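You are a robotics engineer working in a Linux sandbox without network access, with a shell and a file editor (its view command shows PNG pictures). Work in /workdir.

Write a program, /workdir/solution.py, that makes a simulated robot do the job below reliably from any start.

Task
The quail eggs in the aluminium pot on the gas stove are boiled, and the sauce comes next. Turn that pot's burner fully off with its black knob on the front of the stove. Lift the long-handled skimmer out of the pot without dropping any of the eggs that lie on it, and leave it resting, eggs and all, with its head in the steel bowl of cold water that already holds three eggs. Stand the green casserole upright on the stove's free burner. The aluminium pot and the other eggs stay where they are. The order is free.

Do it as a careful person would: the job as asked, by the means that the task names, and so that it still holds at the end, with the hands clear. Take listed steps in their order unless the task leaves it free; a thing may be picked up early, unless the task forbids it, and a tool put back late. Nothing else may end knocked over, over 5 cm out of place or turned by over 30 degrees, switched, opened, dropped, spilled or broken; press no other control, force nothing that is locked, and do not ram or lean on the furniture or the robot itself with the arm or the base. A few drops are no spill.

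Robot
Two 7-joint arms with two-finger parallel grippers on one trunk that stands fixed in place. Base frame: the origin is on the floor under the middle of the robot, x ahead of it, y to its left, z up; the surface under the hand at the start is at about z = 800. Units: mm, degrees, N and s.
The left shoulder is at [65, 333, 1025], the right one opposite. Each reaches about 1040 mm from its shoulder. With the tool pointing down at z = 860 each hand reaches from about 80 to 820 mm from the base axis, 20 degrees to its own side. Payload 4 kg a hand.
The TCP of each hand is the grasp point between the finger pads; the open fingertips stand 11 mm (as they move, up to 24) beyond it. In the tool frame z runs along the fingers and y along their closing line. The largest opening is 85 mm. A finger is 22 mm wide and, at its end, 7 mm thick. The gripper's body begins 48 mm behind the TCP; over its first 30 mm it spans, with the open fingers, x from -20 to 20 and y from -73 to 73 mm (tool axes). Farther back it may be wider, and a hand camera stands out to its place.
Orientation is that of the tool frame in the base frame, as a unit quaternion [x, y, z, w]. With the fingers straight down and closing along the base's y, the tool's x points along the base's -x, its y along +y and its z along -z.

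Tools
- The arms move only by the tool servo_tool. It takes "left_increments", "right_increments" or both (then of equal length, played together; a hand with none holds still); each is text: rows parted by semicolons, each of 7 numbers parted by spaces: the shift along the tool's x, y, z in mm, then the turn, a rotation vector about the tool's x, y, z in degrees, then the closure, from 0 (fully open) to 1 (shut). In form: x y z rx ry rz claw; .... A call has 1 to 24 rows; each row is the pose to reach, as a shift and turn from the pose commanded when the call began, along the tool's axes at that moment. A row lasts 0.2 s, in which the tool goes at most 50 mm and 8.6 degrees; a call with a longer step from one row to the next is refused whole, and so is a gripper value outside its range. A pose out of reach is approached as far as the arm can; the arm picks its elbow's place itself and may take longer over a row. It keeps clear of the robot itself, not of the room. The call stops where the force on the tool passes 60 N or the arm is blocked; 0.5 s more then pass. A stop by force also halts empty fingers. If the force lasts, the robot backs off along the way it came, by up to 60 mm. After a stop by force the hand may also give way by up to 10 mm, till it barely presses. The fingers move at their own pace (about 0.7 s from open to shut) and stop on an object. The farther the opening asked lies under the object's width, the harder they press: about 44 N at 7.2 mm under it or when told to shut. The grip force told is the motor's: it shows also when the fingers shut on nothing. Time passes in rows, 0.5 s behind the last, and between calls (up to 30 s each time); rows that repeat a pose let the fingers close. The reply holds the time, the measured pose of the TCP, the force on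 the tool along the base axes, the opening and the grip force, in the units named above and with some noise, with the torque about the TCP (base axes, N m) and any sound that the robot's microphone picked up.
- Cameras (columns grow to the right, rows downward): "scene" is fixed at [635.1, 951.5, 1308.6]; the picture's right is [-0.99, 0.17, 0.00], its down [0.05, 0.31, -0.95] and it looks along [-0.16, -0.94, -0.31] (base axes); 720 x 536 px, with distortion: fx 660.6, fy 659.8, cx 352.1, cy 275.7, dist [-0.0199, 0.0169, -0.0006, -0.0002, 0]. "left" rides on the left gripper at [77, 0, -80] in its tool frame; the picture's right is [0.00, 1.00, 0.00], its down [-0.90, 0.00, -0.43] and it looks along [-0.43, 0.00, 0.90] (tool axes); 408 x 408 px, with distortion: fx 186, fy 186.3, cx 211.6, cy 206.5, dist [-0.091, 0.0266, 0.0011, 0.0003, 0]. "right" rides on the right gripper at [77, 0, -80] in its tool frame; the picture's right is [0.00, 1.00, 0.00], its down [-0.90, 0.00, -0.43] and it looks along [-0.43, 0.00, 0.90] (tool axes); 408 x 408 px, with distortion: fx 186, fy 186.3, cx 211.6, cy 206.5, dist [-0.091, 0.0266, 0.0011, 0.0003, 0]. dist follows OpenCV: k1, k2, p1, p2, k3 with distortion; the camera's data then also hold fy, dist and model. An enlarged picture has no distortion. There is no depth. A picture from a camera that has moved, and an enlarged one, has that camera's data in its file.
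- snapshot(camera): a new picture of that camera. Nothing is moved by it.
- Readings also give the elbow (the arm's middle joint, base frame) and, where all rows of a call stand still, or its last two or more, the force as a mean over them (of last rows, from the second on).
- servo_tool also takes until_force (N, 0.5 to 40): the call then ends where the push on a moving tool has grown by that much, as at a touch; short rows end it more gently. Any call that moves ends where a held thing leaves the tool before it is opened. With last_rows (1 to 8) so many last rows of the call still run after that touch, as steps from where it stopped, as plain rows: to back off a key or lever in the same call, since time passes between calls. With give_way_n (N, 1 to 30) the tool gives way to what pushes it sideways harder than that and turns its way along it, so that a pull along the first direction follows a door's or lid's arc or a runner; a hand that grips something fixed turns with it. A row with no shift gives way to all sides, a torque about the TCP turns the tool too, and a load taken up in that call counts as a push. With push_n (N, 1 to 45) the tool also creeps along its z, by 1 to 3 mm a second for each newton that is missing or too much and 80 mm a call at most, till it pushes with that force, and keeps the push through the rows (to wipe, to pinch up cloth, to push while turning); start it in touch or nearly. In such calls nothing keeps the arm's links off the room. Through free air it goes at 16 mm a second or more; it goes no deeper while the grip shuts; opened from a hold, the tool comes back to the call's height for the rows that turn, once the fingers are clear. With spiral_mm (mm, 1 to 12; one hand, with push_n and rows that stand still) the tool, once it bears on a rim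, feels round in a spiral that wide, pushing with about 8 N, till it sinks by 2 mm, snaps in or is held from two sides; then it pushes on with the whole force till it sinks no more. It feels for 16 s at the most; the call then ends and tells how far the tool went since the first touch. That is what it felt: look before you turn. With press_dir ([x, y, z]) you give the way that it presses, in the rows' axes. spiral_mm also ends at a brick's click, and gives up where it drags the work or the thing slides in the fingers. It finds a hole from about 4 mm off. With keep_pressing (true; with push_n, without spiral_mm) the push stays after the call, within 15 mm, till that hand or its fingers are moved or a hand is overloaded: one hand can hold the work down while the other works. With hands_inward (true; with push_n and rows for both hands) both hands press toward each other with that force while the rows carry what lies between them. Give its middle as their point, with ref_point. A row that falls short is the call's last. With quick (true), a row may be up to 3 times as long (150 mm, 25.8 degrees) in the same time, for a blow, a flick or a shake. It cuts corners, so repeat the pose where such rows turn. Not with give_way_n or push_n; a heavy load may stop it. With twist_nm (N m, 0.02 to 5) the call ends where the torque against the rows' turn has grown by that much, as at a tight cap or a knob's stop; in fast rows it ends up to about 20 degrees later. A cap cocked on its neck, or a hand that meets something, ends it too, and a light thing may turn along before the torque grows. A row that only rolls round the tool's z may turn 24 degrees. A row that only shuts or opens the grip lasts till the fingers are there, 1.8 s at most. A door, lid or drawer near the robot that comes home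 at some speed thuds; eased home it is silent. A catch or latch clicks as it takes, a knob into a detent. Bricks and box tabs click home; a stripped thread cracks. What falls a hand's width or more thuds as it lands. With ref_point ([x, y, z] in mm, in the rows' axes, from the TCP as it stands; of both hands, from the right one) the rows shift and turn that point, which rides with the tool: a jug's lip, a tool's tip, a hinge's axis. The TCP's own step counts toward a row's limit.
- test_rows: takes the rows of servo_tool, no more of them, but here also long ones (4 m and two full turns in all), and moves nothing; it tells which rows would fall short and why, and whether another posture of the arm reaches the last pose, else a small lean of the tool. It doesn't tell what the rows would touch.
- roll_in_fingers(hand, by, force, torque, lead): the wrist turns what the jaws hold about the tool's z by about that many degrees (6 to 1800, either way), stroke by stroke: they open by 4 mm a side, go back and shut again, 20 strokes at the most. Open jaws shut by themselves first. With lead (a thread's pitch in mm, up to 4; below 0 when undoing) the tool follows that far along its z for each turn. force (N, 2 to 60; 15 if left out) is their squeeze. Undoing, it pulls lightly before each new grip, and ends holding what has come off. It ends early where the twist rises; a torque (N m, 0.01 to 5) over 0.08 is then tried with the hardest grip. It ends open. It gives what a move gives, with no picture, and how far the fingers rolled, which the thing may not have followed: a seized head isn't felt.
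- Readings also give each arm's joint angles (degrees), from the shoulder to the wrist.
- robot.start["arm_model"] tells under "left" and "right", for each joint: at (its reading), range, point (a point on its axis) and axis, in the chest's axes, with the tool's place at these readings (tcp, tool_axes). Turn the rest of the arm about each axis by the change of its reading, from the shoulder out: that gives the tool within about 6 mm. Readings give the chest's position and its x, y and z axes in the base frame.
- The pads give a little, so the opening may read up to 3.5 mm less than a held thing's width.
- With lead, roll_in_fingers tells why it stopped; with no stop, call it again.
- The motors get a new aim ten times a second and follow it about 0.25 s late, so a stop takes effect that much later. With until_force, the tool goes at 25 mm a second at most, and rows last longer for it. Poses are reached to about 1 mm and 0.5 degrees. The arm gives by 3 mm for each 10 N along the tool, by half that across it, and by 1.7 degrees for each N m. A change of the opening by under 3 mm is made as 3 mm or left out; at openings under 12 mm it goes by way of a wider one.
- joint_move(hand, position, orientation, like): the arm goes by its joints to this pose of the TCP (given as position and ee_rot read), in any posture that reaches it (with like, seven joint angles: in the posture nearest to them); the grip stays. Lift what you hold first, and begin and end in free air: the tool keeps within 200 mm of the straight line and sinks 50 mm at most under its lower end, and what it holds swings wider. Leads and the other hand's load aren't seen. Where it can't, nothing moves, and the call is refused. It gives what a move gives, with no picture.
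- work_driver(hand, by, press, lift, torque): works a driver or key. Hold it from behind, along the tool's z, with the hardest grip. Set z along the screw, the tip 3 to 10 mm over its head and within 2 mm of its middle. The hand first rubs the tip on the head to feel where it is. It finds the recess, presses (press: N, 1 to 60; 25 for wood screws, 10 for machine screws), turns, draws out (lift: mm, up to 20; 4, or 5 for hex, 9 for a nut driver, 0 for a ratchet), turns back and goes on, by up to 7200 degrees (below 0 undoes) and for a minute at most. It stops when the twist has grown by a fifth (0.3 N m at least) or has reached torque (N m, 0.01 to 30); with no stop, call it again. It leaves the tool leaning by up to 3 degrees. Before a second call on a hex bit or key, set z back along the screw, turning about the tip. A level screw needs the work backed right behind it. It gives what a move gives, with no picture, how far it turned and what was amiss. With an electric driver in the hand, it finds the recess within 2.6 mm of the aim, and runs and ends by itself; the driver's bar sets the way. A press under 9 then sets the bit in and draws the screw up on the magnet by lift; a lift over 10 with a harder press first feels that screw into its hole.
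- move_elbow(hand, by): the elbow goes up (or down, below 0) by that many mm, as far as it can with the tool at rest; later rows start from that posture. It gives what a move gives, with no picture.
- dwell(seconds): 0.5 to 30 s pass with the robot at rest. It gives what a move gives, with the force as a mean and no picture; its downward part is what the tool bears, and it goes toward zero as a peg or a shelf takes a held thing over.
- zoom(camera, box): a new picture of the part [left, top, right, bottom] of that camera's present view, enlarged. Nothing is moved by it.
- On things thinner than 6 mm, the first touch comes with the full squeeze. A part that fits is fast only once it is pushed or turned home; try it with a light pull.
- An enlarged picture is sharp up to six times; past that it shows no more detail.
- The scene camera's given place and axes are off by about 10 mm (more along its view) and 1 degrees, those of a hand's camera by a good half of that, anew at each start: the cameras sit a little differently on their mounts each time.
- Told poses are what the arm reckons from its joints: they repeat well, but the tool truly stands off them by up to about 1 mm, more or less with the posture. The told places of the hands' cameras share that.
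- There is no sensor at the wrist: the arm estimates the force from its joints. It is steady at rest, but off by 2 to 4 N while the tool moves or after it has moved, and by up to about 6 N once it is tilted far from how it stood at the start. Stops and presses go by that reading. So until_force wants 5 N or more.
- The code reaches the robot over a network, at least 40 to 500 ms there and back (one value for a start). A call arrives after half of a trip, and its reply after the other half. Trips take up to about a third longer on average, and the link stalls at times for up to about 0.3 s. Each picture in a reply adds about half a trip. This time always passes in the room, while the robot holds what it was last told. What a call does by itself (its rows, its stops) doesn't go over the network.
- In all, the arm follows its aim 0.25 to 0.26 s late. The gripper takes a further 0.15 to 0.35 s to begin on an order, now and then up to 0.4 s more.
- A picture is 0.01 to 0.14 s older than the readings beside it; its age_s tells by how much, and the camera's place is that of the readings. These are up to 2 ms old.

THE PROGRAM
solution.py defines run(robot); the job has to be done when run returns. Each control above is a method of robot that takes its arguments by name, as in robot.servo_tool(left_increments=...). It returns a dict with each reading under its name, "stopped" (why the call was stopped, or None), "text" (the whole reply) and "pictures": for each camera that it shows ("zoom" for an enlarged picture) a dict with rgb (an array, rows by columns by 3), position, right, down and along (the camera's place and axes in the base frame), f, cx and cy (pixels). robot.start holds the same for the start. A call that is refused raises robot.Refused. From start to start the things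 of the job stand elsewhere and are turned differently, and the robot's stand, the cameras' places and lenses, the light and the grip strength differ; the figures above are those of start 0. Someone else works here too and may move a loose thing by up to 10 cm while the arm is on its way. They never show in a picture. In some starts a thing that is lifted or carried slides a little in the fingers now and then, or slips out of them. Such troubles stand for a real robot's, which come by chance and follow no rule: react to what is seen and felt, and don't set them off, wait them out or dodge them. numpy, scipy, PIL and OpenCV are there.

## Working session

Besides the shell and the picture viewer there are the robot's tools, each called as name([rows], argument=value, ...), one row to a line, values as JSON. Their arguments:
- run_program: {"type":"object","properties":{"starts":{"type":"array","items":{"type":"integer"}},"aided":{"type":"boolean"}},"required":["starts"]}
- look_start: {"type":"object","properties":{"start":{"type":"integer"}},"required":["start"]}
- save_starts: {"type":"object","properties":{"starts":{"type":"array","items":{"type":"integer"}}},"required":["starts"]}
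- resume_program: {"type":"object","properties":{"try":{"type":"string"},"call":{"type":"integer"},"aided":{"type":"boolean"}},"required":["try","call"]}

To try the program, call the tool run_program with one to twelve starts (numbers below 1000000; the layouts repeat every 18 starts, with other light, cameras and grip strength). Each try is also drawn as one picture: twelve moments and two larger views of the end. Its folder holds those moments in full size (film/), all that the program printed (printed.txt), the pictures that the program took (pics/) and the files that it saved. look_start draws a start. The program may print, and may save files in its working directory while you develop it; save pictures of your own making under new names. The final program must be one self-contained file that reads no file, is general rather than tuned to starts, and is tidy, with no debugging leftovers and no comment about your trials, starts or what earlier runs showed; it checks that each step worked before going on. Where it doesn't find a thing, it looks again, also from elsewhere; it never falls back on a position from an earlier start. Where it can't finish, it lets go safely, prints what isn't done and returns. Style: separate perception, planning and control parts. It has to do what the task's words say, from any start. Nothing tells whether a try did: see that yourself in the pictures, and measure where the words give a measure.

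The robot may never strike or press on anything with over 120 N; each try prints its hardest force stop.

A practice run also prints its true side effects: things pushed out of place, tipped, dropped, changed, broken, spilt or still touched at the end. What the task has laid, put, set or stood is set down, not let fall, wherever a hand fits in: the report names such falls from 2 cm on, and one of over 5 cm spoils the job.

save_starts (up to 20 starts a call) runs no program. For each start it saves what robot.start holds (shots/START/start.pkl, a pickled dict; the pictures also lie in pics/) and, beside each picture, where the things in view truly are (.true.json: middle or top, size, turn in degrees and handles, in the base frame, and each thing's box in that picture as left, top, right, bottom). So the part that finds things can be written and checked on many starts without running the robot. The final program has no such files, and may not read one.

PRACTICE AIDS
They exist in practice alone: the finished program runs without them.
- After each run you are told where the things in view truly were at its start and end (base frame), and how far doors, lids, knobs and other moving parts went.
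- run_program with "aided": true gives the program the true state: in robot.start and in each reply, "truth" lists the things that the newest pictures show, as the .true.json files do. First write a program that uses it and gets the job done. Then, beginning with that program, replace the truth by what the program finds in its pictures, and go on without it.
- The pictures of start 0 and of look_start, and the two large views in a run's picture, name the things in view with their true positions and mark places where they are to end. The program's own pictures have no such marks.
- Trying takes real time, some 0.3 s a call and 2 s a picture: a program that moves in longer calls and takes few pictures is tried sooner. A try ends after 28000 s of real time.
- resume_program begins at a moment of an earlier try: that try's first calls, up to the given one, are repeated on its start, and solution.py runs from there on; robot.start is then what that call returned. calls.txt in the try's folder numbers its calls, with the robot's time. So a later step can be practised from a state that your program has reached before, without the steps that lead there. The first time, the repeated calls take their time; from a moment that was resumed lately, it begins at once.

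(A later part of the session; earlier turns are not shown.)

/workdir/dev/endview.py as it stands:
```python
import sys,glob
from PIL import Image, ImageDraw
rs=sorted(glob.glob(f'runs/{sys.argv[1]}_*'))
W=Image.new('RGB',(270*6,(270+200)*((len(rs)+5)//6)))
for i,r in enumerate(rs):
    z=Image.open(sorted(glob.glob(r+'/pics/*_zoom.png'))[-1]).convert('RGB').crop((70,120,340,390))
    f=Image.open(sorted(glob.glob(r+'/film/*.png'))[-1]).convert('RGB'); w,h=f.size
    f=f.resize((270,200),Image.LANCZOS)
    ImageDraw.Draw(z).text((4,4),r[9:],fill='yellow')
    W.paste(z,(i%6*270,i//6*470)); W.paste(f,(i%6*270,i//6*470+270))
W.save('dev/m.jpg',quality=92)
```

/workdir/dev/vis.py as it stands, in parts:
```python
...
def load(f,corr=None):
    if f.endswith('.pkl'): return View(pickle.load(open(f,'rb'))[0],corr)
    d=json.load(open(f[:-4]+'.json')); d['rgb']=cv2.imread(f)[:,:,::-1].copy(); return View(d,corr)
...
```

View /workdir/dev/m.jpg

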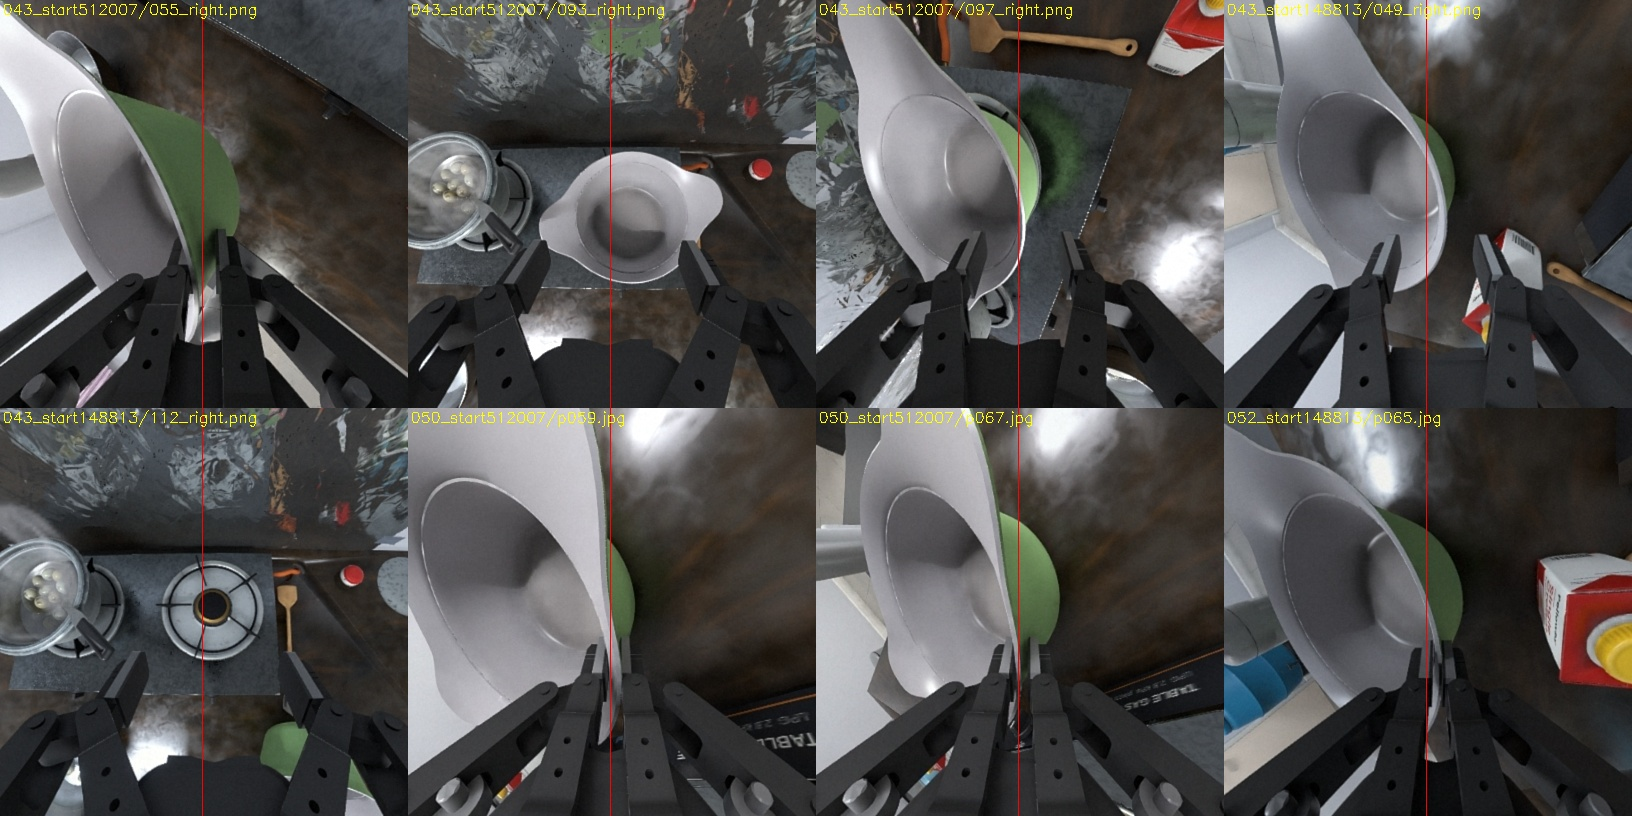

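run_program(starts=[510,512,513,514,515,516,517,86243,132049,216091,756839,859433])

```text
start 510: the program ran to its end; ended at 193 s after 95 calls; force stops 0; side effects: none; picture: runs/056_start510/film.png
truly, at the start (base frame, mm): left burner knob middle [539.0, 200.0, 851.0], turned to 100.0 degrees (shut 0.0, open 160.0); skimmer middle [735.0, 113.0, 1042.0], turned -121.0 degrees; steel bowl middle [368.0, 172.0, 843.0], turned -122.0 degrees; green casserole middle [328.0, -230.0, 865.0], turned 0.0 degrees; right burner top [765.0, -168.0, 928.0], turned -90.0 degrees; quail egg middle [758.0, 222.0, 981.0], turned 59.0 degrees; aluminium pot middle [765.0, 200.0, 984.0], turned -90.0 degrees; right burner knob middle [539.0, -168.0, 851.0], turned to 0.0 degrees (shut 0.0, open 160.0); lid middle [510.0, -400.0, 931.0], turned -100.0 degrees; quail egg middle [777.0, 247.0, 985.0], turned 59.0 degrees; quail egg middle [772.0, 196.0, 975.0], turned 122.0 degrees; quail egg middle [787.0, 220.0, 975.0], turned -60.0 degrees; quail egg middle [795.0, 177.0, 979.0], turned -162.0 degrees; pan support middle [765.0, 187.0, 910.0], turned -90.0 degrees; quail egg middle [810.0, 240.0, 980.0], turned 39.0 degrees
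truly, at the end (base frame, mm): left burner knob middle [539.0, 200.0, 851.0], turned to 0.0 degrees (shut 0.0, open 160.0); skimmer middle [366.0, 80.0, 894.0], turned -83.0 degrees; steel bowl middle [368.0, 172.0, 843.0], turned -122.0 degrees; green casserole middle [767.0, -176.0, 993.0], turned -109.0 degrees; right burner knob middle [539.0, -168.0, 851.0], turned to 0.0 degrees (shut 0.0, open 160.0); lid middle [510.0, -400.0, 931.0], turned -100.0 degrees; quail egg middle [381.0, 228.0, 857.0], turned -3.0 degrees; quail egg middle [352.0, 232.0, 852.0], turned 81.0 degrees; single cream carton middle [510.0, -400.0, 866.0], turned -100.0 degrees; quail egg middle [327.0, 221.0, 853.0], turned 80.0 degrees; quail egg middle [387.0, 203.0, 850.0], turned 155.0 degrees; quail egg middle [350.0, 203.0, 845.0], turned -12.0 degrees
truly, parts that move: left burner knob turns from 0 (shut) to 160 (open) degrees: 100 at the start, -0 to 100 on the way, 0 at the end; right burner knob turns from 0 (shut) to 160 (open) degrees: 0 at the start, 0 to 0 on the way, 0 at the end
Done: turning the burner off.
Done: standing the casserole on the free burner.
Done: laying the skimmer in the bowl.

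start 512: the program ran to its end; ended at 214 s after 94 calls; force stops 0; side effects: none; picture: runs/056_start512/film.png
truly, at the start (base frame, mm): left burner knob middle [539.0, 200.0, 851.0], turned to 100.0 degrees (shut 0.0, open 160.0); skimmer middle [735.0, 113.0, 1042.0], turned -121.0 degrees; steel bowl middle [335.0, 109.0, 843.0], turned 136.0 degrees; green casserole middle [380.0, -220.0, 865.0], turned -90.0 degrees; right burner top [765.0, -168.0, 928.0], turned -90.0 degrees; right burner knob middle [539.0, -168.0, 851.0], turned to 0.0 degrees (shut 0.0, open 160.0); lid middle [510.0, -400.0, 931.0], turned -100.0 degrees; single cream carton middle [510.0, -400.0, 866.0], turned -100.0 degrees
truly, at the end (base frame, mm): left burner knob middle [539.0, 200.0, 851.0], turned to 0.0 degrees (shut 0.0, open 160.0); skimmer middle [349.0, 8.0, 898.0], turned -87.0 degrees; steel bowl middle [335.0, 109.0, 843.0], turned 136.0 degrees; green casserole middle [767.0, -169.0, 993.0], turned 122.0 degrees; lid middle [510.0, -400.0, 931.0], turned -100.0 degrees; right burner knob middle [539.0, -168.0, 851.0], turned to 0.0 degrees (shut 0.0, open 160.0); single cream carton middle [510.0, -400.0, 866.0], turned -100.0 degrees
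truly, parts that move: left burner knob turns from 0 (shut) to 160 (open) degrees: 100 at the start, -0 to 100 on the way, 0 at the end; right burner knob turns from 0 (shut) to 160 (open) degrees: 0 at the start, 0 to 0 on the way, 0 at the end; top counter unit drawer slides from 0 (shut) to 475 (open) mm: 0 at the start, 0 to 0 on the way, 0 at the end; second counter unit drawer slides from 0 (shut) to 475 (open) mm: 0 at the start, 0 to 0 on the way, 0 at the end
Done: turning the burner off.
Done: standing the casserole on the free burner.
Done: laying the skimmer in the bowl.

start 513: the program ran to its end; ended at 199 s after 94 calls; force stops 0; side effects: none; picture: runs/056_start513/film.png
truly, at the start (base frame, mm): left burner knob middle [539.0, 200.0, 851.0], turned to 100.0 degrees (shut 0.0, open 160.0); skimmer middle [735.0, 113.0, 1042.0], turned -121.0 degrees; steel bowl middle [376.0, 101.0, 843.0], turned 19.0 degrees; green casserole middle [380.0, -220.0, 865.0], turned -90.0 degrees; right burner top [765.0, -168.0, 928.0], turned -90.0 degrees; lid middle [510.0, -400.0, 931.0], turned -100.0 degrees; right burner knob middle [539.0, -168.0, 851.0], turned to 0.0 degrees (shut 0.0, open 160.0); quail egg middle [758.0, 222.0, 981.0], turned 59.0 degrees; aluminium pot middle [765.0, 200.0, 984.0], turned -90.0 degrees; quail egg middle [777.0, 247.0, 985.0], turned 59.0 degrees; quail egg middle [772.0, 196.0, 975.0], turned 122.0 degrees; quail egg middle [787.0, 220.0, 975.0], turned -60.0 degrees; quail egg middle [795.0, 177.0, 979.0], turned -162.0 degrees
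truly, at the end (base frame, mm): left burner knob middle [539.0, 200.0, 851.0], turned to 0.0 degrees (shut 0.0, open 160.0); skimmer middle [381.0, 12.0, 892.0], turned -81.0 degrees; steel bowl middle [376.0, 101.0, 843.0], turned 19.0 degrees; green casserole middle [765.0, -169.0, 993.0], turned 122.0 degrees; lid middle [510.0, -400.0, 931.0], turned -100.0 degrees; right burner knob middle [539.0, -168.0, 851.0], turned to 0.0 degrees (shut 0.0, open 160.0); single cream carton middle [510.0, -400.0, 866.0], turned -100.0 degrees
truly, parts that move: left burner knob turns from 0 (shut) to 160 (open) degrees: 100 at the start, -0 to 100 on the way, 0 at the end; right burner knob turns from 0 (shut) to 160 (open) degrees: 0 at the start, 0 to 0 on the way, 0 at the end
Done: turning the burner off.
Done: standing the casserole on the free burner.
Done: laying the skimmer in the bowl.

start 514: the program ran to its end; ended at 199 s after 100 calls; force stops 0; side effects: none; picture: runs/056_start514/film.png
truly, at the start (base frame, mm): left burner knob middle [589.0, 150.0, 851.0], turned to 100.0 degrees (shut 0.0, open 160.0); skimmer middle [785.0, 63.0, 1042.0], turned -121.0 degrees; steel bowl middle [422.0, 190.0, 843.0], turned 108.0 degrees; green casserole middle [412.0, -176.0, 865.0], turned 179.0 degrees; right burner top [815.0, -218.0, 928.0], turned -90.0 degrees
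truly, at the end (base frame, mm): left burner knob middle [589.0, 150.0, 851.0], turned to 0.0 degrees (shut 0.0, open 160.0); skimmer middle [419.0, 89.0, 896.0], turned -91.0 degrees; steel bowl middle [422.0, 190.0, 843.0], turned 108.0 degrees; green casserole middle [816.0, -217.0, 993.0], turned 90.0 degrees; right burner knob middle [589.0, -218.0, 851.0], turned to 0.0 degrees (shut 0.0, open 160.0); quail egg middle [420.0, 242.0, 857.0], turned 71.0 degrees; quail egg middle [394.0, 234.0, 859.0], turned 72.0 degrees; quail egg middle [448.0, 233.0, 859.0], turned -11.0 degrees; lid middle [560.0, -450.0, 931.0], turned -100.0 degrees; quail egg middle [413.0, 214.0, 849.0], turned -22.0 degrees; quail egg middle [455.0, 209.0, 854.0], turned 136.0 degrees; quail egg middle [387.0, 203.0, 853.0], turned 88.0 degrees; quail egg middle [440.0, 183.0, 849.0], turned -131.0 degrees; quail egg middle [411.0, 188.0, 845.0], turned 150.0 degrees
truly, parts that move: left burner knob turns from 0 (shut) to 160 (open) degrees: 100 at the start, -0 to 100 on the way, 0 at the end; right burner knob turns from 0 (shut) to 160 (open) degrees: 0 at the start, 0 to 0 on the way, 0 at the end; top counter unit drawer slides from 0 (shut) to 475 (open) mm: 0 at the start, 0 to 0 on the way, 0 at the end; second counter unit drawer slides from 0 (shut) to 475 (open) mm: 0 at the start, 0 to 0 on the way, 0 at the end
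Done: turning the burner off.
Done: standing the casserole on the free burner.
Done: laying the skimmer in the bowl.

start 515: the program ran to its end; ended at 247 s after 101 calls; force stops 0; side effects: none; picture: runs/056_start515/film.png
truly, at the start (base frame, mm): left burner knob middle [539.0, 250.0, 851.0], turned to 100.0 degrees (shut 0.0, open 160.0); skimmer middle [735.0, 163.0, 1042.0], turned -121.0 degrees; steel bowl middle [418.0, 305.0, 843.0], turned -7.0 degrees; green casserole middle [316.0, -153.0, 865.0], turned 102.0 degrees; right burner top [765.0, -118.0, 928.0], turned -90.0 degrees; right burner knob middle [539.0, -118.0, 851.0], turned to 0.0 degrees (shut 0.0, open 160.0); lid middle [510.0, -350.0, 931.0], turned -100.0 degrees; burner cap middle [765.0, -118.0, 908.0], turned -90.0 degrees; pan support middle [772.0, -128.0, 910.0], turned -54.0 degrees; gas stove middle [736.0, 60.0, 855.0], turned -90.0 degrees; single cream carton middle [510.0, -350.0, 866.0], turned -100.0 degrees
truly, at the end (base frame, mm): left burner knob middle [539.0, 250.0, 851.0], turned to 0.0 degrees (shut 0.0, open 160.0); skimmer middle [400.0, 205.0, 898.0], turned -92.0 degrees; steel bowl middle [399.0, 310.0, 843.0], turned -6.0 degrees; green casserole middle [765.0, -120.0, 993.0], turned -90.0 degrees; quail egg middle [372.0, 351.0, 863.0], turned 76.0 degrees; quail egg middle [398.0, 358.0, 857.0], turned 70.0 degrees; quail egg middle [427.0, 349.0, 856.0], turned -9.0 degrees; quail egg middle [391.0, 330.0, 851.0], turned -19.0 degrees; quail egg middle [432.0, 325.0, 851.0], turned 144.0 degrees; quail egg middle [364.0, 321.0, 857.0], turned 86.0 degrees; right burner knob middle [539.0, -118.0, 851.0],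 turned to 0.0 degrees (shut 0.0, open 160.0); quail egg middle [416.0, 300.0, 848.0], turned -131.0 degrees; quail egg middle [386.0, 305.0, 847.0], turned 149.0 degrees; lid middle [510.0, -350.0, 931.0], turned -100.0 degrees
truly, parts that move: left burner knob turns from 0 (shut) to 160 (open) degrees: 100 at the start, -0 to 100 on the way, 0 at the end; right burner knob turns from 0 (shut) to 160 (open) degrees: 0 at the start, 0 to 0 on the way, 0 at the end; top counter unit drawer slides from 0 (shut) to 475 (open) mm: 0 at the start, 0 to 0 on the way, 0 at the end
Done: turning the burner off.
Done: standing the casserole on the free burner.
Done: laying the skimmer in the bowl.

start 516: the program ran to its end; ended at 215 s after 94 calls; force stops 0; side effects: none; picture: runs/056_start516/film.png
truly, at the start (base frame, mm): left burner knob middle [539.0, 200.0, 851.0], turned to 100.0 degrees (shut 0.0, open 160.0); skimmer middle [735.0, 113.0, 1042.0], turned -121.0 degrees; steel bowl middle [413.0, 337.0, 843.0], turned -98.0 degrees; green casserole middle [328.0, -76.0, 865.0], turned 107.0 degrees; right burner top [765.0, -168.0, 928.0], turned -90.0 degrees; right burner knob middle [539.0, -168.0, 851.0], turned to 0.0 degrees (shut 0.0, open 160.0); lid middle [510.0, -400.0, 931.0], turned -100.0 degrees; single cream carton middle [510.0, -400.0, 866.0], turned -100.0 degrees
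truly, at the end (base frame, mm): left burner knob middle [539.0, 200.0, 851.0], turned to 0.0 degrees (shut 0.0, open 160.0); skimmer middle [408.0, 235.0, 897.0], turned -91.0 degrees; steel bowl middle [413.0, 337.0, 843.0], turned -98.0 degrees; green casserole middle [766.0, -175.0, 993.0], turned -90.0 degrees; quail egg middle [410.0, 387.0, 855.0], turned 70.0 degrees; quail egg middle [438.0, 379.0, 857.0], turned -11.0 degrees; quail egg middle [383.0, 379.0, 858.0], turned 75.0 degrees; quail egg middle [444.0, 354.0, 853.0], turned 136.0 degrees; quail egg middle [403.0, 359.0, 848.0], turned -21.0 degrees; quail egg middle [376.0, 349.0, 851.0], turned 87.0 degrees; quail egg middle [430.0, 329.0, 848.0], turned -130.0 degrees; quail egg middle [400.0, 334.0, 844.0], turned 150.0 degrees; right burner knob middle [539.0, -168.0, 851.0], turned to 0.0 degrees (shut 0.0, open 160.0)
truly, parts that move: left burner knob turns from 0 (shut) to 160 (open) degrees: 100 at the start, 0 to 100 on the way, 0 at the end; right burner knob turns from 0 (shut) to 160 (open) degrees: 0 at the start, 0 to 0 on the way, 0 at the end
Done: turning the burner off.
Done: standing the casserole on the free burner.
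Done: laying the skimmer in the bowl.

start 517: the program ran to its end; ended at 225 s after 102 calls; force stops 0; side effects: none; picture: runs/056_start517/film.png
truly, at the start (base frame, mm): left burner knob middle [539.0, 200.0, 851.0], turned to 100.0 degrees (shut 0.0, open 160.0); skimmer middle [735.0, 113.0, 1042.0], turned -121.0 degrees; steel bowl middle [357.0, 143.0, 843.0], turned 123.0 degrees; green casserole middle [380.0, -220.0, 865.0], turned -90.0 degrees; right burner top [765.0, -168.0, 928.0], turned -90.0 degrees; right burner knob middle [539.0, -168.0, 851.0], turned to 0.0 degrees (shut 0.0, open 160.0); lid middle [510.0, -400.0, 931.0], turned -100.0 degrees
truly, at the end (base frame, mm): left burner knob middle [539.0, 200.0, 851.0], turned to 0.0 degrees (shut 0.0, open 160.0); skimmer middle [366.0, 39.0, 898.0], turned -89.0 degrees; steel bowl middle [357.0, 143.0, 843.0], turned 123.0 degrees; green casserole middle [768.0, -165.0, 993.0], turned 90.0 degrees; lid middle [510.0, -400.0, 931.0], turned -100.0 degrees; right burner knob middle [539.0, -168.0, 851.0], turned to 0.0 degrees (shut 0.0, open 160.0); single cream carton middle [510.0, -400.0, 866.0], turned -100.0 degrees; quail egg middle [356.0, 191.0, 855.0], turned 72.0 degrees; quail egg middle [385.0, 184.0, 855.0], turned -8.0 degrees; quail egg middle [331.0, 182.0, 860.0], turned 79.0 degrees
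truly, parts that move: left burner knob turns from 0 (shut) to 160 (open) degrees: 100 at the start, -0 to 100 on the way, 0 at the end; right burner knob turns from 0 (shut) to 160 (open) degrees: 0 at the start, 0 to 0 on the way, 0 at the end
Done: turning the burner off.
Done: standing the casserole on the free burner.
Done: laying the skimmer in the bowl.

start 86243: the program ran to its end; ended at 260 s after 112 calls; force stops 0; side effects: none; picture: runs/056_start86243/film.png
truly, at the start (base frame, mm): left burner knob middle [589.0, 200.0, 851.0], turned to 100.0 degrees (shut 0.0, open 160.0); skimmer middle [785.0, 113.0, 1042.0], turned -121.0 degrees; steel bowl middle [408.0, 340.0, 843.0], turned -115.0 degrees; green casserole middle [372.0, -154.0, 865.0], turned -80.0 degrees; right burner top [815.0, -168.0, 928.0], turned -90.0 degrees; right burner knob middle [589.0, -168.0, 851.0], turned to 0.0 degrees (shut 0.0, open 160.0); lid middle [560.0, -400.0, 931.0], turned -100.0 degrees
truly, at the end (base frame, mm): left burner knob middle [589.0, 200.0, 851.0], turned to 0.0 degrees (shut 0.0, open 160.0); skimmer middle [405.0, 239.0, 896.0], turned -91.0 degrees; steel bowl middle [408.0, 340.0, 843.0], turned -115.0 degrees; green casserole middle [815.0, -167.0, 993.0], turned 90.0 degrees; quail egg middle [377.0, 383.0, 860.0], turned 75.0 degrees; quail egg middle [404.0, 391.0, 856.0], turned 68.0 degrees; quail egg middle [432.0, 383.0, 856.0], turned -11.0 degrees; quail egg middle [438.0, 358.0, 851.0], turned 140.0 degrees; quail egg middle [397.0, 363.0, 849.0], turned -21.0 degrees; quail egg middle [370.0, 352.0, 854.0], turned 88.0 degrees; quail egg middle [423.0, 333.0, 847.0], turned -129.0 degrees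; quail egg middle [394.0, 338.0, 845.0], turned 151.0 degrees; right burner knob middle [589.0, -168.0, 851.0], turned to 0.0 degrees (shut 0.0, open 160.0)
truly, parts that move: left burner knob turns from 0 (shut) to 160 (open) degrees: 100 at the start, 0 to 100 on the way, 0 at the end; right burner knob turns from 0 (shut) to 160 (open) degrees: 0 at the start, 0 to 0 on the way, 0 at the end; top counter unit drawer slides from 0 (shut) to 475 (open) mm: 0 at the start, 0 to 0 on the way, 0 at the end; second counter unit drawer slides from 0 (shut) to 475 (open) mm: 0 at the start, 0 to 0 on the way, 0 at the end
Done: turning the burner off.
Letting go and backing off: the casserole does not stand on the middle of the burner.
Done: standing the casserole on the free burner.
Done: laying the skimmer in the bowl.

start 132049: the program ran to its end; ended at 194 s after 95 calls; force stops 0; side effects: none; picture: runs/056_start132049/film.png
truly, at the start (base frame, mm): left burner knob middle [539.0, 200.0, 851.0], turned to 100.0 degrees (shut 0.0, open 160.0); skimmer middle [735.0, 113.0, 1042.0], turned -121.0 degrees; steel bowl middle [327.0, 101.0, 843.0], turned -144.0 degrees; green casserole middle [370.0, -228.0, 865.0], turned 0.0 degrees; right burner top [765.0, -168.0, 928.0], turned -90.0 degrees; right burner knob middle [539.0, -168.0, 851.0], turned to 0.0 degrees (shut 0.0, open 160.0); quail egg middle [758.0, 222.0, 981.0], turned 59.0 degrees; aluminium pot middle [765.0, 200.0, 984.0], turned -90.0 degrees; lid middle [510.0, -400.0, 931.0], turned -100.0 degrees; quail egg middle [772.0, 196.0, 975.0], turned 122.0 degrees; quail egg middle [777.0, 247.0, 985.0], turned 59.0 degrees; quail egg middle [787.0, 220.0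, 975.0], turned -60.0 degrees; quail egg middle [795.0, 177.0, 979.0], turned -162.0 degrees; pan support middle [765.0, 187.0, 910.0], turned -90.0 degrees; quail egg middle [810.0, 240.0, 980.0], turned 39.0 degrees; quail egg middle [821.0, 192.0, 979.0], turned 115.0 degrees
truly, at the end (base frame, mm): left burner knob middle [539.0, 200.0, 851.0], turned to 0.0 degrees (shut 0.0, open 160.0); skimmer middle [331.0, 11.0, 893.0], turned -82.0 degrees; steel bowl middle [327.0, 101.0, 843.0], turned -144.0 degrees; green casserole middle [766.0, -169.0, 993.0], turned 121.0 degrees; lid middle [510.0, -400.0, 931.0], turned -100.0 degrees; right burner knob middle [539.0, -168.0, 851.0], turned to 0.0 degrees (shut 0.0, open 160.0); single cream carton middle [510.0, -400.0, 866.0], turned -100.0 degrees
truly, parts that move: left burner knob turns from 0 (shut) to 160 (open) degrees: 100 at the start, -0 to 100 on the way, 0 at the end; right burner knob turns from 0 (shut) to 160 (open) degrees: 0 at the start, 0 to 0 on the way, 0 at the end; top counter unit drawer slides from 0 (shut) to 475 (open) mm: 0 at the start, 0 to 0 on the way, 0 at the end; second counter unit drawer slides from 0 (shut) to 475 (open) mm: 0 at the start, 0 to 0 on the way, 0 at the end
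Done: turning the burner off.
Done: standing the casserole on the free burner.
Done: laying the skimmer in the bowl.

start 216091: the program ran to its end; ended at 198 s after 95 calls; force stops 0; side effects: none; picture: runs/056_start216091/film.png
truly, at the start (base frame, mm): left burner knob middle [539.0, 200.0, 851.0], turned to 100.0 degrees (shut 0.0, open 160.0); skimmer middle [735.0, 113.0, 1042.0], turned -121.0 degrees; steel bowl middle [327.0, 101.0, 843.0], turned -144.0 degrees; green casserole middle [370.0, -228.0, 865.0], turned 0.0 degrees; right burner top [765.0, -168.0, 928.0], turned -90.0 degrees; quail egg middle [758.0, 222.0, 981.0], turned 59.0 degrees; aluminium pot middle [765.0, 200.0, 984.0], turned -90.0 degrees; quail egg middle [772.0, 196.0, 975.0], turned 122.0 degrees; right burner knob middle [539.0, -168.0, 851.0], turned to 0.0 degrees (shut 0.0, open 160.0); quail egg middle [777.0, 247.0, 985.0], turned 59.0 degrees; quail egg middle [787.0, 220.0, 975.0], turned -60.0 degrees; quail egg middle [795.0, 177.0, 979.0], turned -162.0 degrees; lid middle [510.0, -400.0, 931.0], turned -100.0 degrees; pan support middle [765.0, 187.0, 910.0], turned -90.0 degrees; quail egg middle [810.0, 240.0, 980.0], turned 39.0 degrees; quail egg middle [821.0, 192.0, 979.0], turned 115.0 degrees
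truly, at the end (base frame, mm): left burner knob middle [539.0, 200.0, 851.0], turned to 0.0 degrees (shut 0.0, open 160.0); skimmer middle [333.0, 11.0, 893.0], turned -79.0 degrees; steel bowl middle [327.0, 101.0, 843.0], turned -144.0 degrees; green casserole middle [767.0, -167.0, 993.0], turned 121.0 degrees; lid middle [510.0, -400.0, 931.0], turned -100.0 degrees; right burner knob middle [539.0, -168.0, 851.0], turned to 0.0 degrees (shut 0.0, open 160.0); single cream carton middle [510.0, -400.0, 866.0], turned -100.0 degrees
truly, parts that move: left burner knob turns from 0 (shut) to 160 (open) degrees: 100 at the start, -0 to 100 on the way, 0 at the end; right burner knob turns from 0 (shut) to 160 (open) degrees: 0 at the start, 0 to 0 on the way, 0 at the end
Done: turning the burner off.
Done: standing the casserole on the free burner.
Done: laying the skimmer in the bowl.

start 756839: the program ran to its end; ended at 212 s after 101 calls; force stops 0; side effects: none; picture: runs/056_start756839/film.png
truly, at the start (base frame, mm): left burner knob middle [539.0, 250.0, 851.0], turned to 100.0 degrees (shut 0.0, open 160.0); skimmer middle [735.0, 163.0, 1042.0], turned -121.0 degrees; steel bowl middle [418.0, 305.0, 843.0], turned -7.0 degrees; green casserole middle [316.0, -153.0, 865.0], turned 102.0 degrees; right burner top [765.0, -118.0, 928.0], turned -90.0 degrees; right burner knob middle [539.0, -118.0, 851.0], turned to 0.0 degrees (shut 0.0, open 160.0); lid middle [510.0, -350.0, 931.0], turned -100.0 degrees; burner cap middle [765.0, -118.0, 908.0], turned -90.0 degrees; pan support middle [772.0, -128.0, 910.0], turned -54.0 degrees; quail egg middle [758.0, 272.0, 981.0], turned 59.0 degrees; gas stove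 middle [736.0, 60.0, 855.0], turned -90.0 degrees; aluminium pot middle [765.0, 250.0, 984.0], turned -90.0 degrees; single cream carton middle [510.0, -350.0, 866.0], turned -100.0 degrees; quail egg middle [777.0, 297.0, 985.0], turned 59.0 degrees; quail egg middle [772.0, 246.0, 975.0], turned 122.0 degrees
truly, at the end (base frame, mm): left burner knob middle [539.0, 250.0, 851.0], turned to 0.1 degrees (shut 0.0, open 160.0); skimmer middle [400.0, 214.0, 894.0], turned -94.0 degrees; steel bowl middle [398.0, 308.0, 843.0], turned -8.0 degrees; green casserole middle [767.0, -122.0, 993.0], turned -89.0 degrees; quail egg middle [406.0, 368.0, 856.0], turned 66.0 degrees; quail egg middle [379.0, 361.0, 861.0], turned 73.0 degrees; quail egg middle [434.0, 358.0, 857.0], turned -12.0 degrees; quail egg middle [398.0, 340.0, 849.0], turned -22.0 degrees; quail egg middle [439.0, 333.0, 852.0], turned 138.0 degrees; quail egg middle [370.0, 331.0, 854.0], turned 84.0 degrees; right burner knob middle [539.0, -118.0, 851.0], turned to 0.0 degrees (shut 0.0, open 160.0); quail egg middle [422.0, 309.0, 847.0], turned -133.0 degrees; quail egg middle [393.0, 315.0, 845.0], turned 146.0 degrees; lid middle [510.0, -350.0, 931.0], turned -100.0 degrees
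truly, parts that move: left burner knob turns from 0 (shut) to 160 (open) degrees: 100 at the start, -0 to 100 on the way, 0.1 at the end; right burner knob turns from 0 (shut) to 160 (open) degrees: 0 at the start, 0 to 0 on the way, 0 at the end
Done: turning the burner off.
Done: standing the casserole on the free burner.
Done: laying the skimmer in the bowl.

start 859433: the program ran to its end; ended at 205 s after 94 calls; force stops 0; side effects: none; picture: runs/056_start859433/film.png
truly, at the start (base frame, mm): left burner knob middle [589.0, 200.0, 851.0], turned to 100.0 degrees (shut 0.0, open 160.0); skimmer middle [785.0, 113.0, 1042.0], turned -121.0 degrees; steel bowl middle [408.0, 340.0, 843.0], turned -115.0 degrees; green casserole middle [372.0, -154.0, 865.0], turned -80.0 degrees; right burner top [815.0, -168.0, 928.0], turned -90.0 degrees; right burner knob middle [589.0, -168.0, 851.0], turned to 0.0 degrees (shut 0.0, open 160.0); lid middle [560.0, -400.0, 931.0], turned -100.0 degrees
truly, at the end (base frame, mm): left burner knob middle [589.0, 200.0, 851.0], turned to 0.0 degrees (shut 0.0, open 160.0); skimmer middle [407.0, 237.0, 897.0], turned -91.0 degrees; steel bowl middle [408.0, 340.0, 843.0], turned -115.0 degrees; green casserole middle [815.0, -171.0, 993.0], turned 90.0 degrees; quail egg middle [378.0, 382.0, 860.0], turned 77.0 degrees; quail egg middle [404.0, 390.0, 856.0], turned 69.0 degrees; quail egg middle [433.0, 382.0, 856.0], turned -11.0 degrees; quail egg middle [439.0, 357.0, 851.0], turned 138.0 degrees; quail egg middle [397.0, 362.0, 849.0], turned -20.0 degrees; quail egg middle [371.0, 351.0, 854.0], turned 88.0 degrees; quail egg middle [424.0, 331.0, 848.0], turned -132.0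 degrees; quail egg middle [395.0, 336.0, 845.0], turned 151.0 degrees; right burner knob middle [589.0, -168.0, 851.0], turned to 0.0 degrees (shut 0.0, open 160.0)
truly, parts that move: left burner knob turns from 0 (shut) to 160 (open) degrees: 100 at the start, -0 to 100 on the way, 0 at the end; right burner knob turns from 0 (shut) to 160 (open) degrees: 0 at the start, 0 to 0 on the way, 0 at the end
Done: turning the burner off.
Done: standing the casserole on the free burner.
Done: laying the skimmer in the bowl.
```

```bash
cd /workdir && cp solution.py dev/final_v6.py && ls runs/056_start86243/pics/*.png | xargs -n1 basename | tr '\n' ' ' && python3 - <<'EOF'
import cv2,numpy as np,glob
fs=sorted(glob.glob('runs/056_start86243/pics/*_right.png'))[-8:]
ims=[]
for f in fs:
    im=cv2.imread(f); cv2.putText(im,f[-13:],(2,14),0,0.5,(0,255,255),1); ims.append(im)
cv2.imwrite('dev/m2.jpg',np.vstack([np.hstack(ims[:4]),np.hstack(ims[4:])]))
EOF
python3 dev/endview.py 056
```

```text
000_left.png 000_right.png 000_scene.png 007_right.png 010_right.png 012_right.png 015_right.png 019_zoom.png 022_right.png 038_right.png 045_right.png 049_right.png 055_right.png 058_right.png 062_right.png 071_right.png 087_right.png 090_right.png 092_right.png 097_right.png 099_left.png 102_left.png 105_zoom.png 108_zoom.png 111_zoom.png 118_left.png 121_left.png 123_zoom.png 128_left.png 130_left.png 137_zoom.png 
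```

View /workdir/dev/m2.jpg

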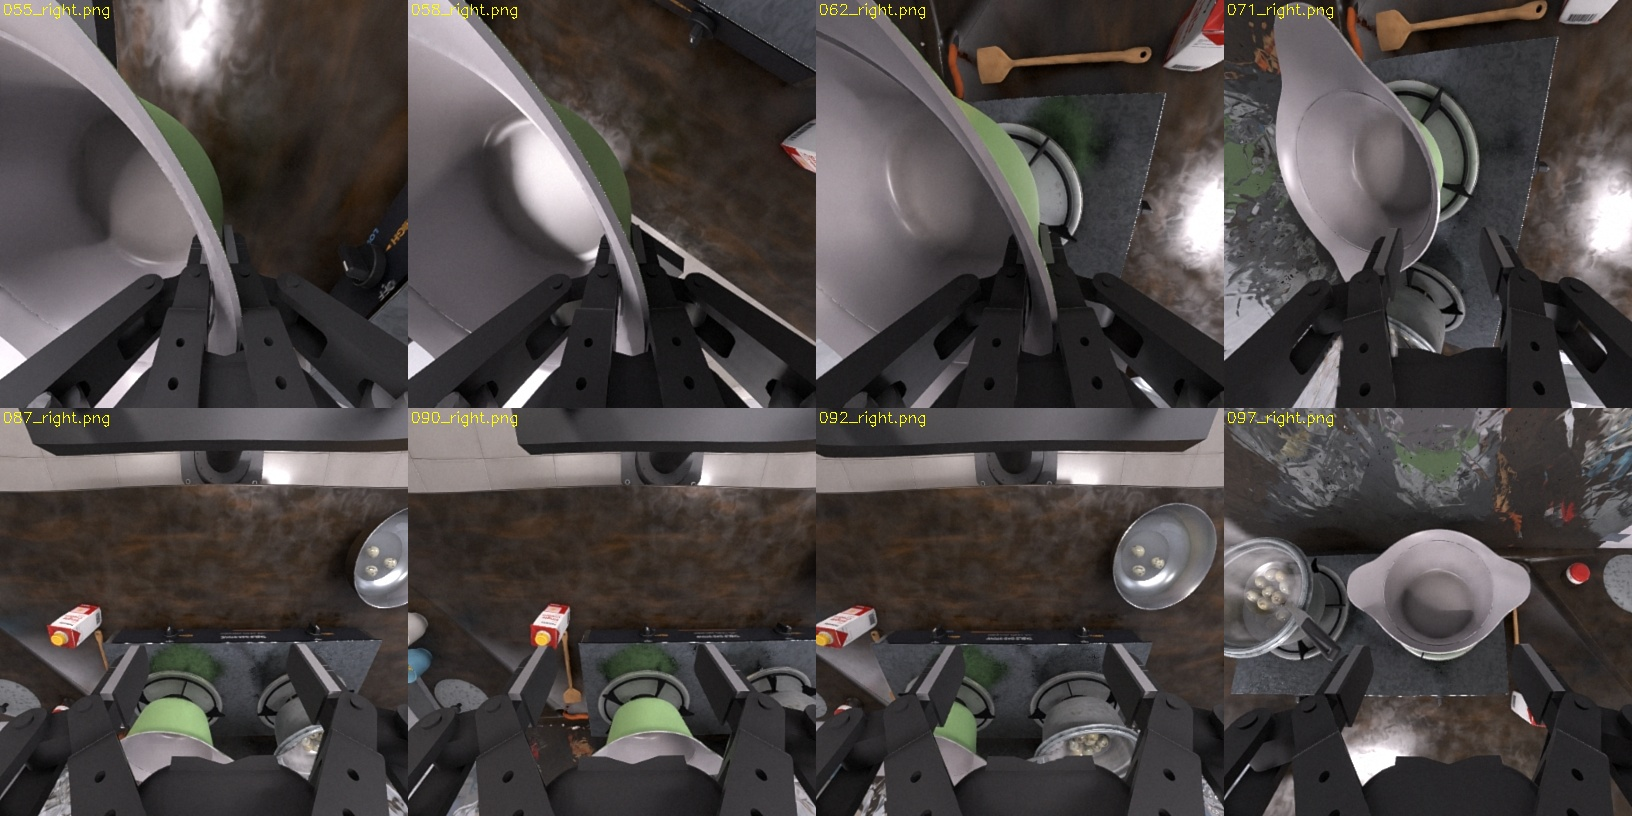

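View /workdir/dev/m.jpg

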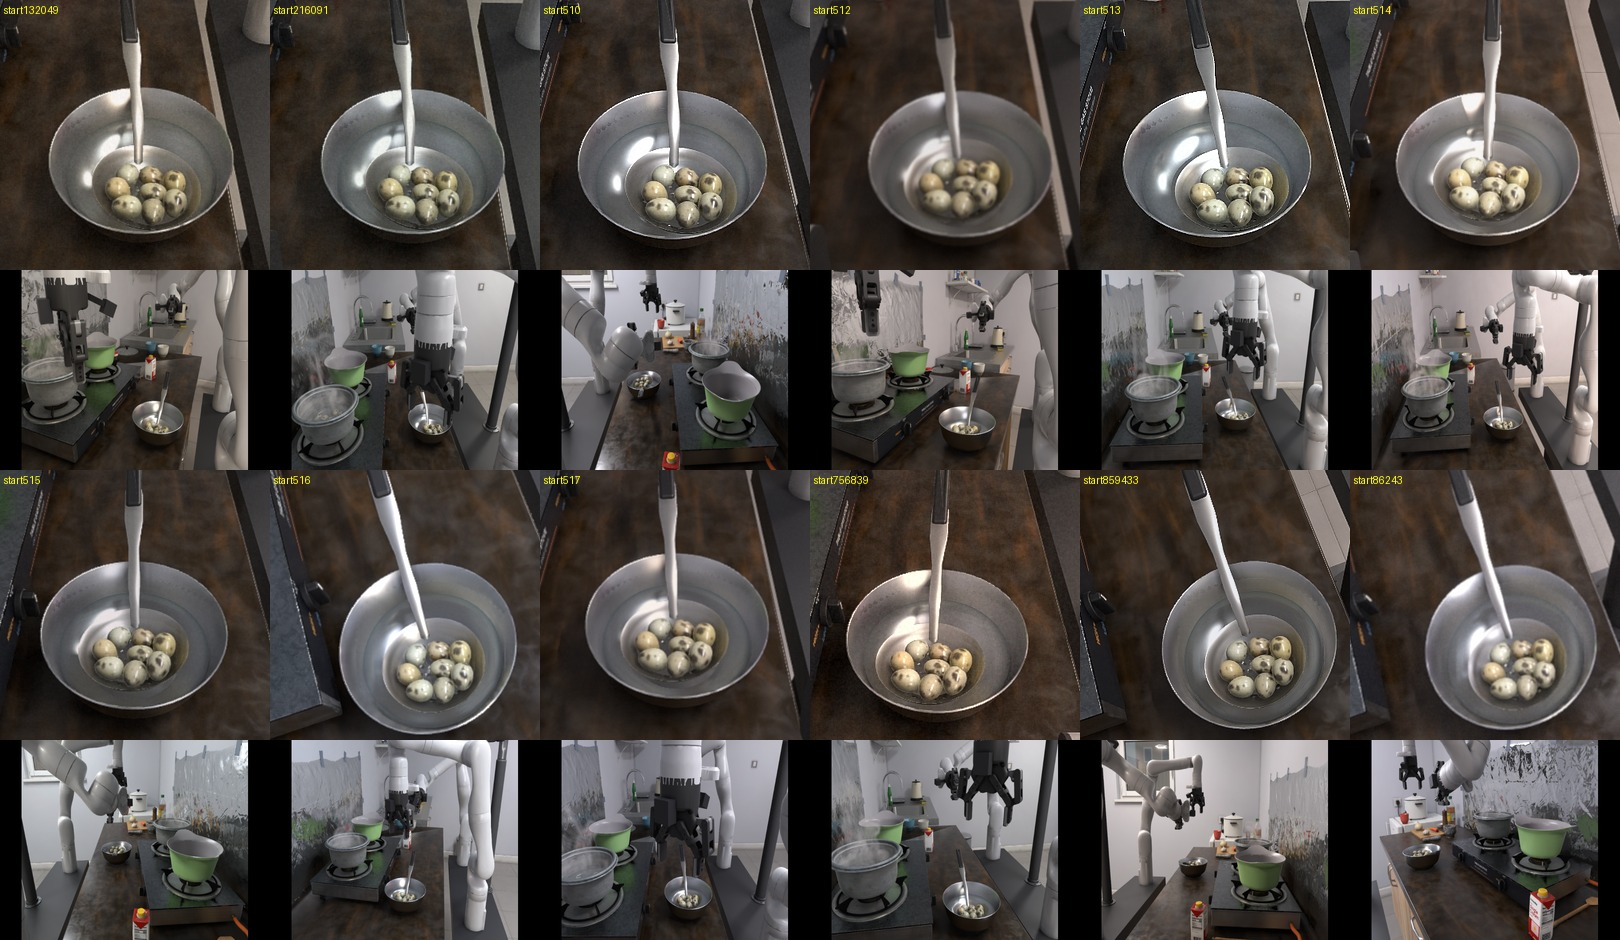

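```bash
cd /workdir && cat > dev/rel.py <<'EOF'
import sys,json,glob,os,numpy as np,cv2
ims=[]
for d in sorted(glob.glob(f'runs/{sys.argv[1]}_*')):
    fs=[f for f in sorted(glob.glob(d+'/pics/*.json')) if not os.path.basename(f).startswith('000')]
    calls=[l.split()[3] for l in open(d+'/calls.txt') if len(l.split())>3 and l.split()[2]=='s']
    k=0; groups=[]
    for c in calls:
        if c=='test_rows': groups.append([])
        if c in('snapshot','zoom'):
            if groups: groups[-1].append(fs[k])
            k+=1
    f=groups[-1][4]; j=json.load(open(f)); im=cv2.imread(f[:-4]+'png')
    cv2.putText(im,d[5:]+' '+os.path.basename(f)[:3],(2,14),0,0.5,(0,255,255),1); ims.append(im); print(d,j['position'],j['along'],j['age_s'])
while len(ims)%4: ims.append(ims[0]*0)
cv2.imwrite('dev/m.jpg',np.vstack([np.hstack(ims[i:i+4]) for i in range(0,len(ims),4)]))
EOF
python3 dev/rel.py 056; sed -n 40,64p runs/056_start86243/calls.txt
```

```text
runs/056_start132049 [591.4, -246.5, 1195.2] [0.316, 0.4249, -0.8483] 0.045
runs/056_start216091 [593.9, -243.9, 1198.6] [0.3007, 0.4286, -0.852] 0.029
runs/056_start510 [593.5, -245.8, 1197.6] [0.3073, 0.427, -0.8504] 0.027
runs/056_start512 [593.6, -249.0, 1201.1] [0.3038, 0.437, -0.8466] 0.026
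runs/056_start513 [590.8, -247.6, 1197.3] [0.3003, 0.434, -0.8493] 0.026
runs/056_start514 [644.1, -291.4, 1198.9] [0.3013, 0.4263, -0.8529] 0.019
runs/056_start515 [590.2, -192.4, 1196.3] [0.3042, 0.4267, -0.8517] 0.032
runs/056_start516 [590.6, -248.4, 1200.3] [0.3023, 0.4317, -0.8499] 0.043
runs/056_start517 [592.8, -247.0, 1198.7] [0.3046, 0.435, -0.8473] 0.047
runs/056_start756839 [590.7, -195.6, 1199.9] [0.3027, 0.4324, -0.8494] 0.049
runs/056_start859433 [639.6, -246.5, 1199.0] [0.3087, 0.4288, -0.8491] 0.041
runs/056_start86243 [642.0, -242.7, 1196.9] [0.3058, 0.4252, -0.8519] 0.034
40 86.7 s servo_tool
41 89.4 s servo_tool
42 93.3 s servo_tool
43 93.5 s snapshot
44 99.2 s servo_tool
45 99.6 s snapshot
46 105.4 s servo_tool
47 109.3 s servo_tool
48 109.5 s snapshot
49 113.6 s servo_tool
50 117.9 s servo_tool
51 120.5 s servo_tool
52 121.9 s servo_tool
53 123.2 s servo_tool
54 126.4 s servo_tool
55 126.7 s snapshot
56 129.1 s servo_tool
57 130.0 s servo_tool
58 130.9 s joint_move
59 131.9 s servo_tool
60 134.1 s servo_tool
61 135.0 s servo_tool
62 147.8 s joint_move
63 149.3 s servo_tool
64 150.2 s servo_tool
```

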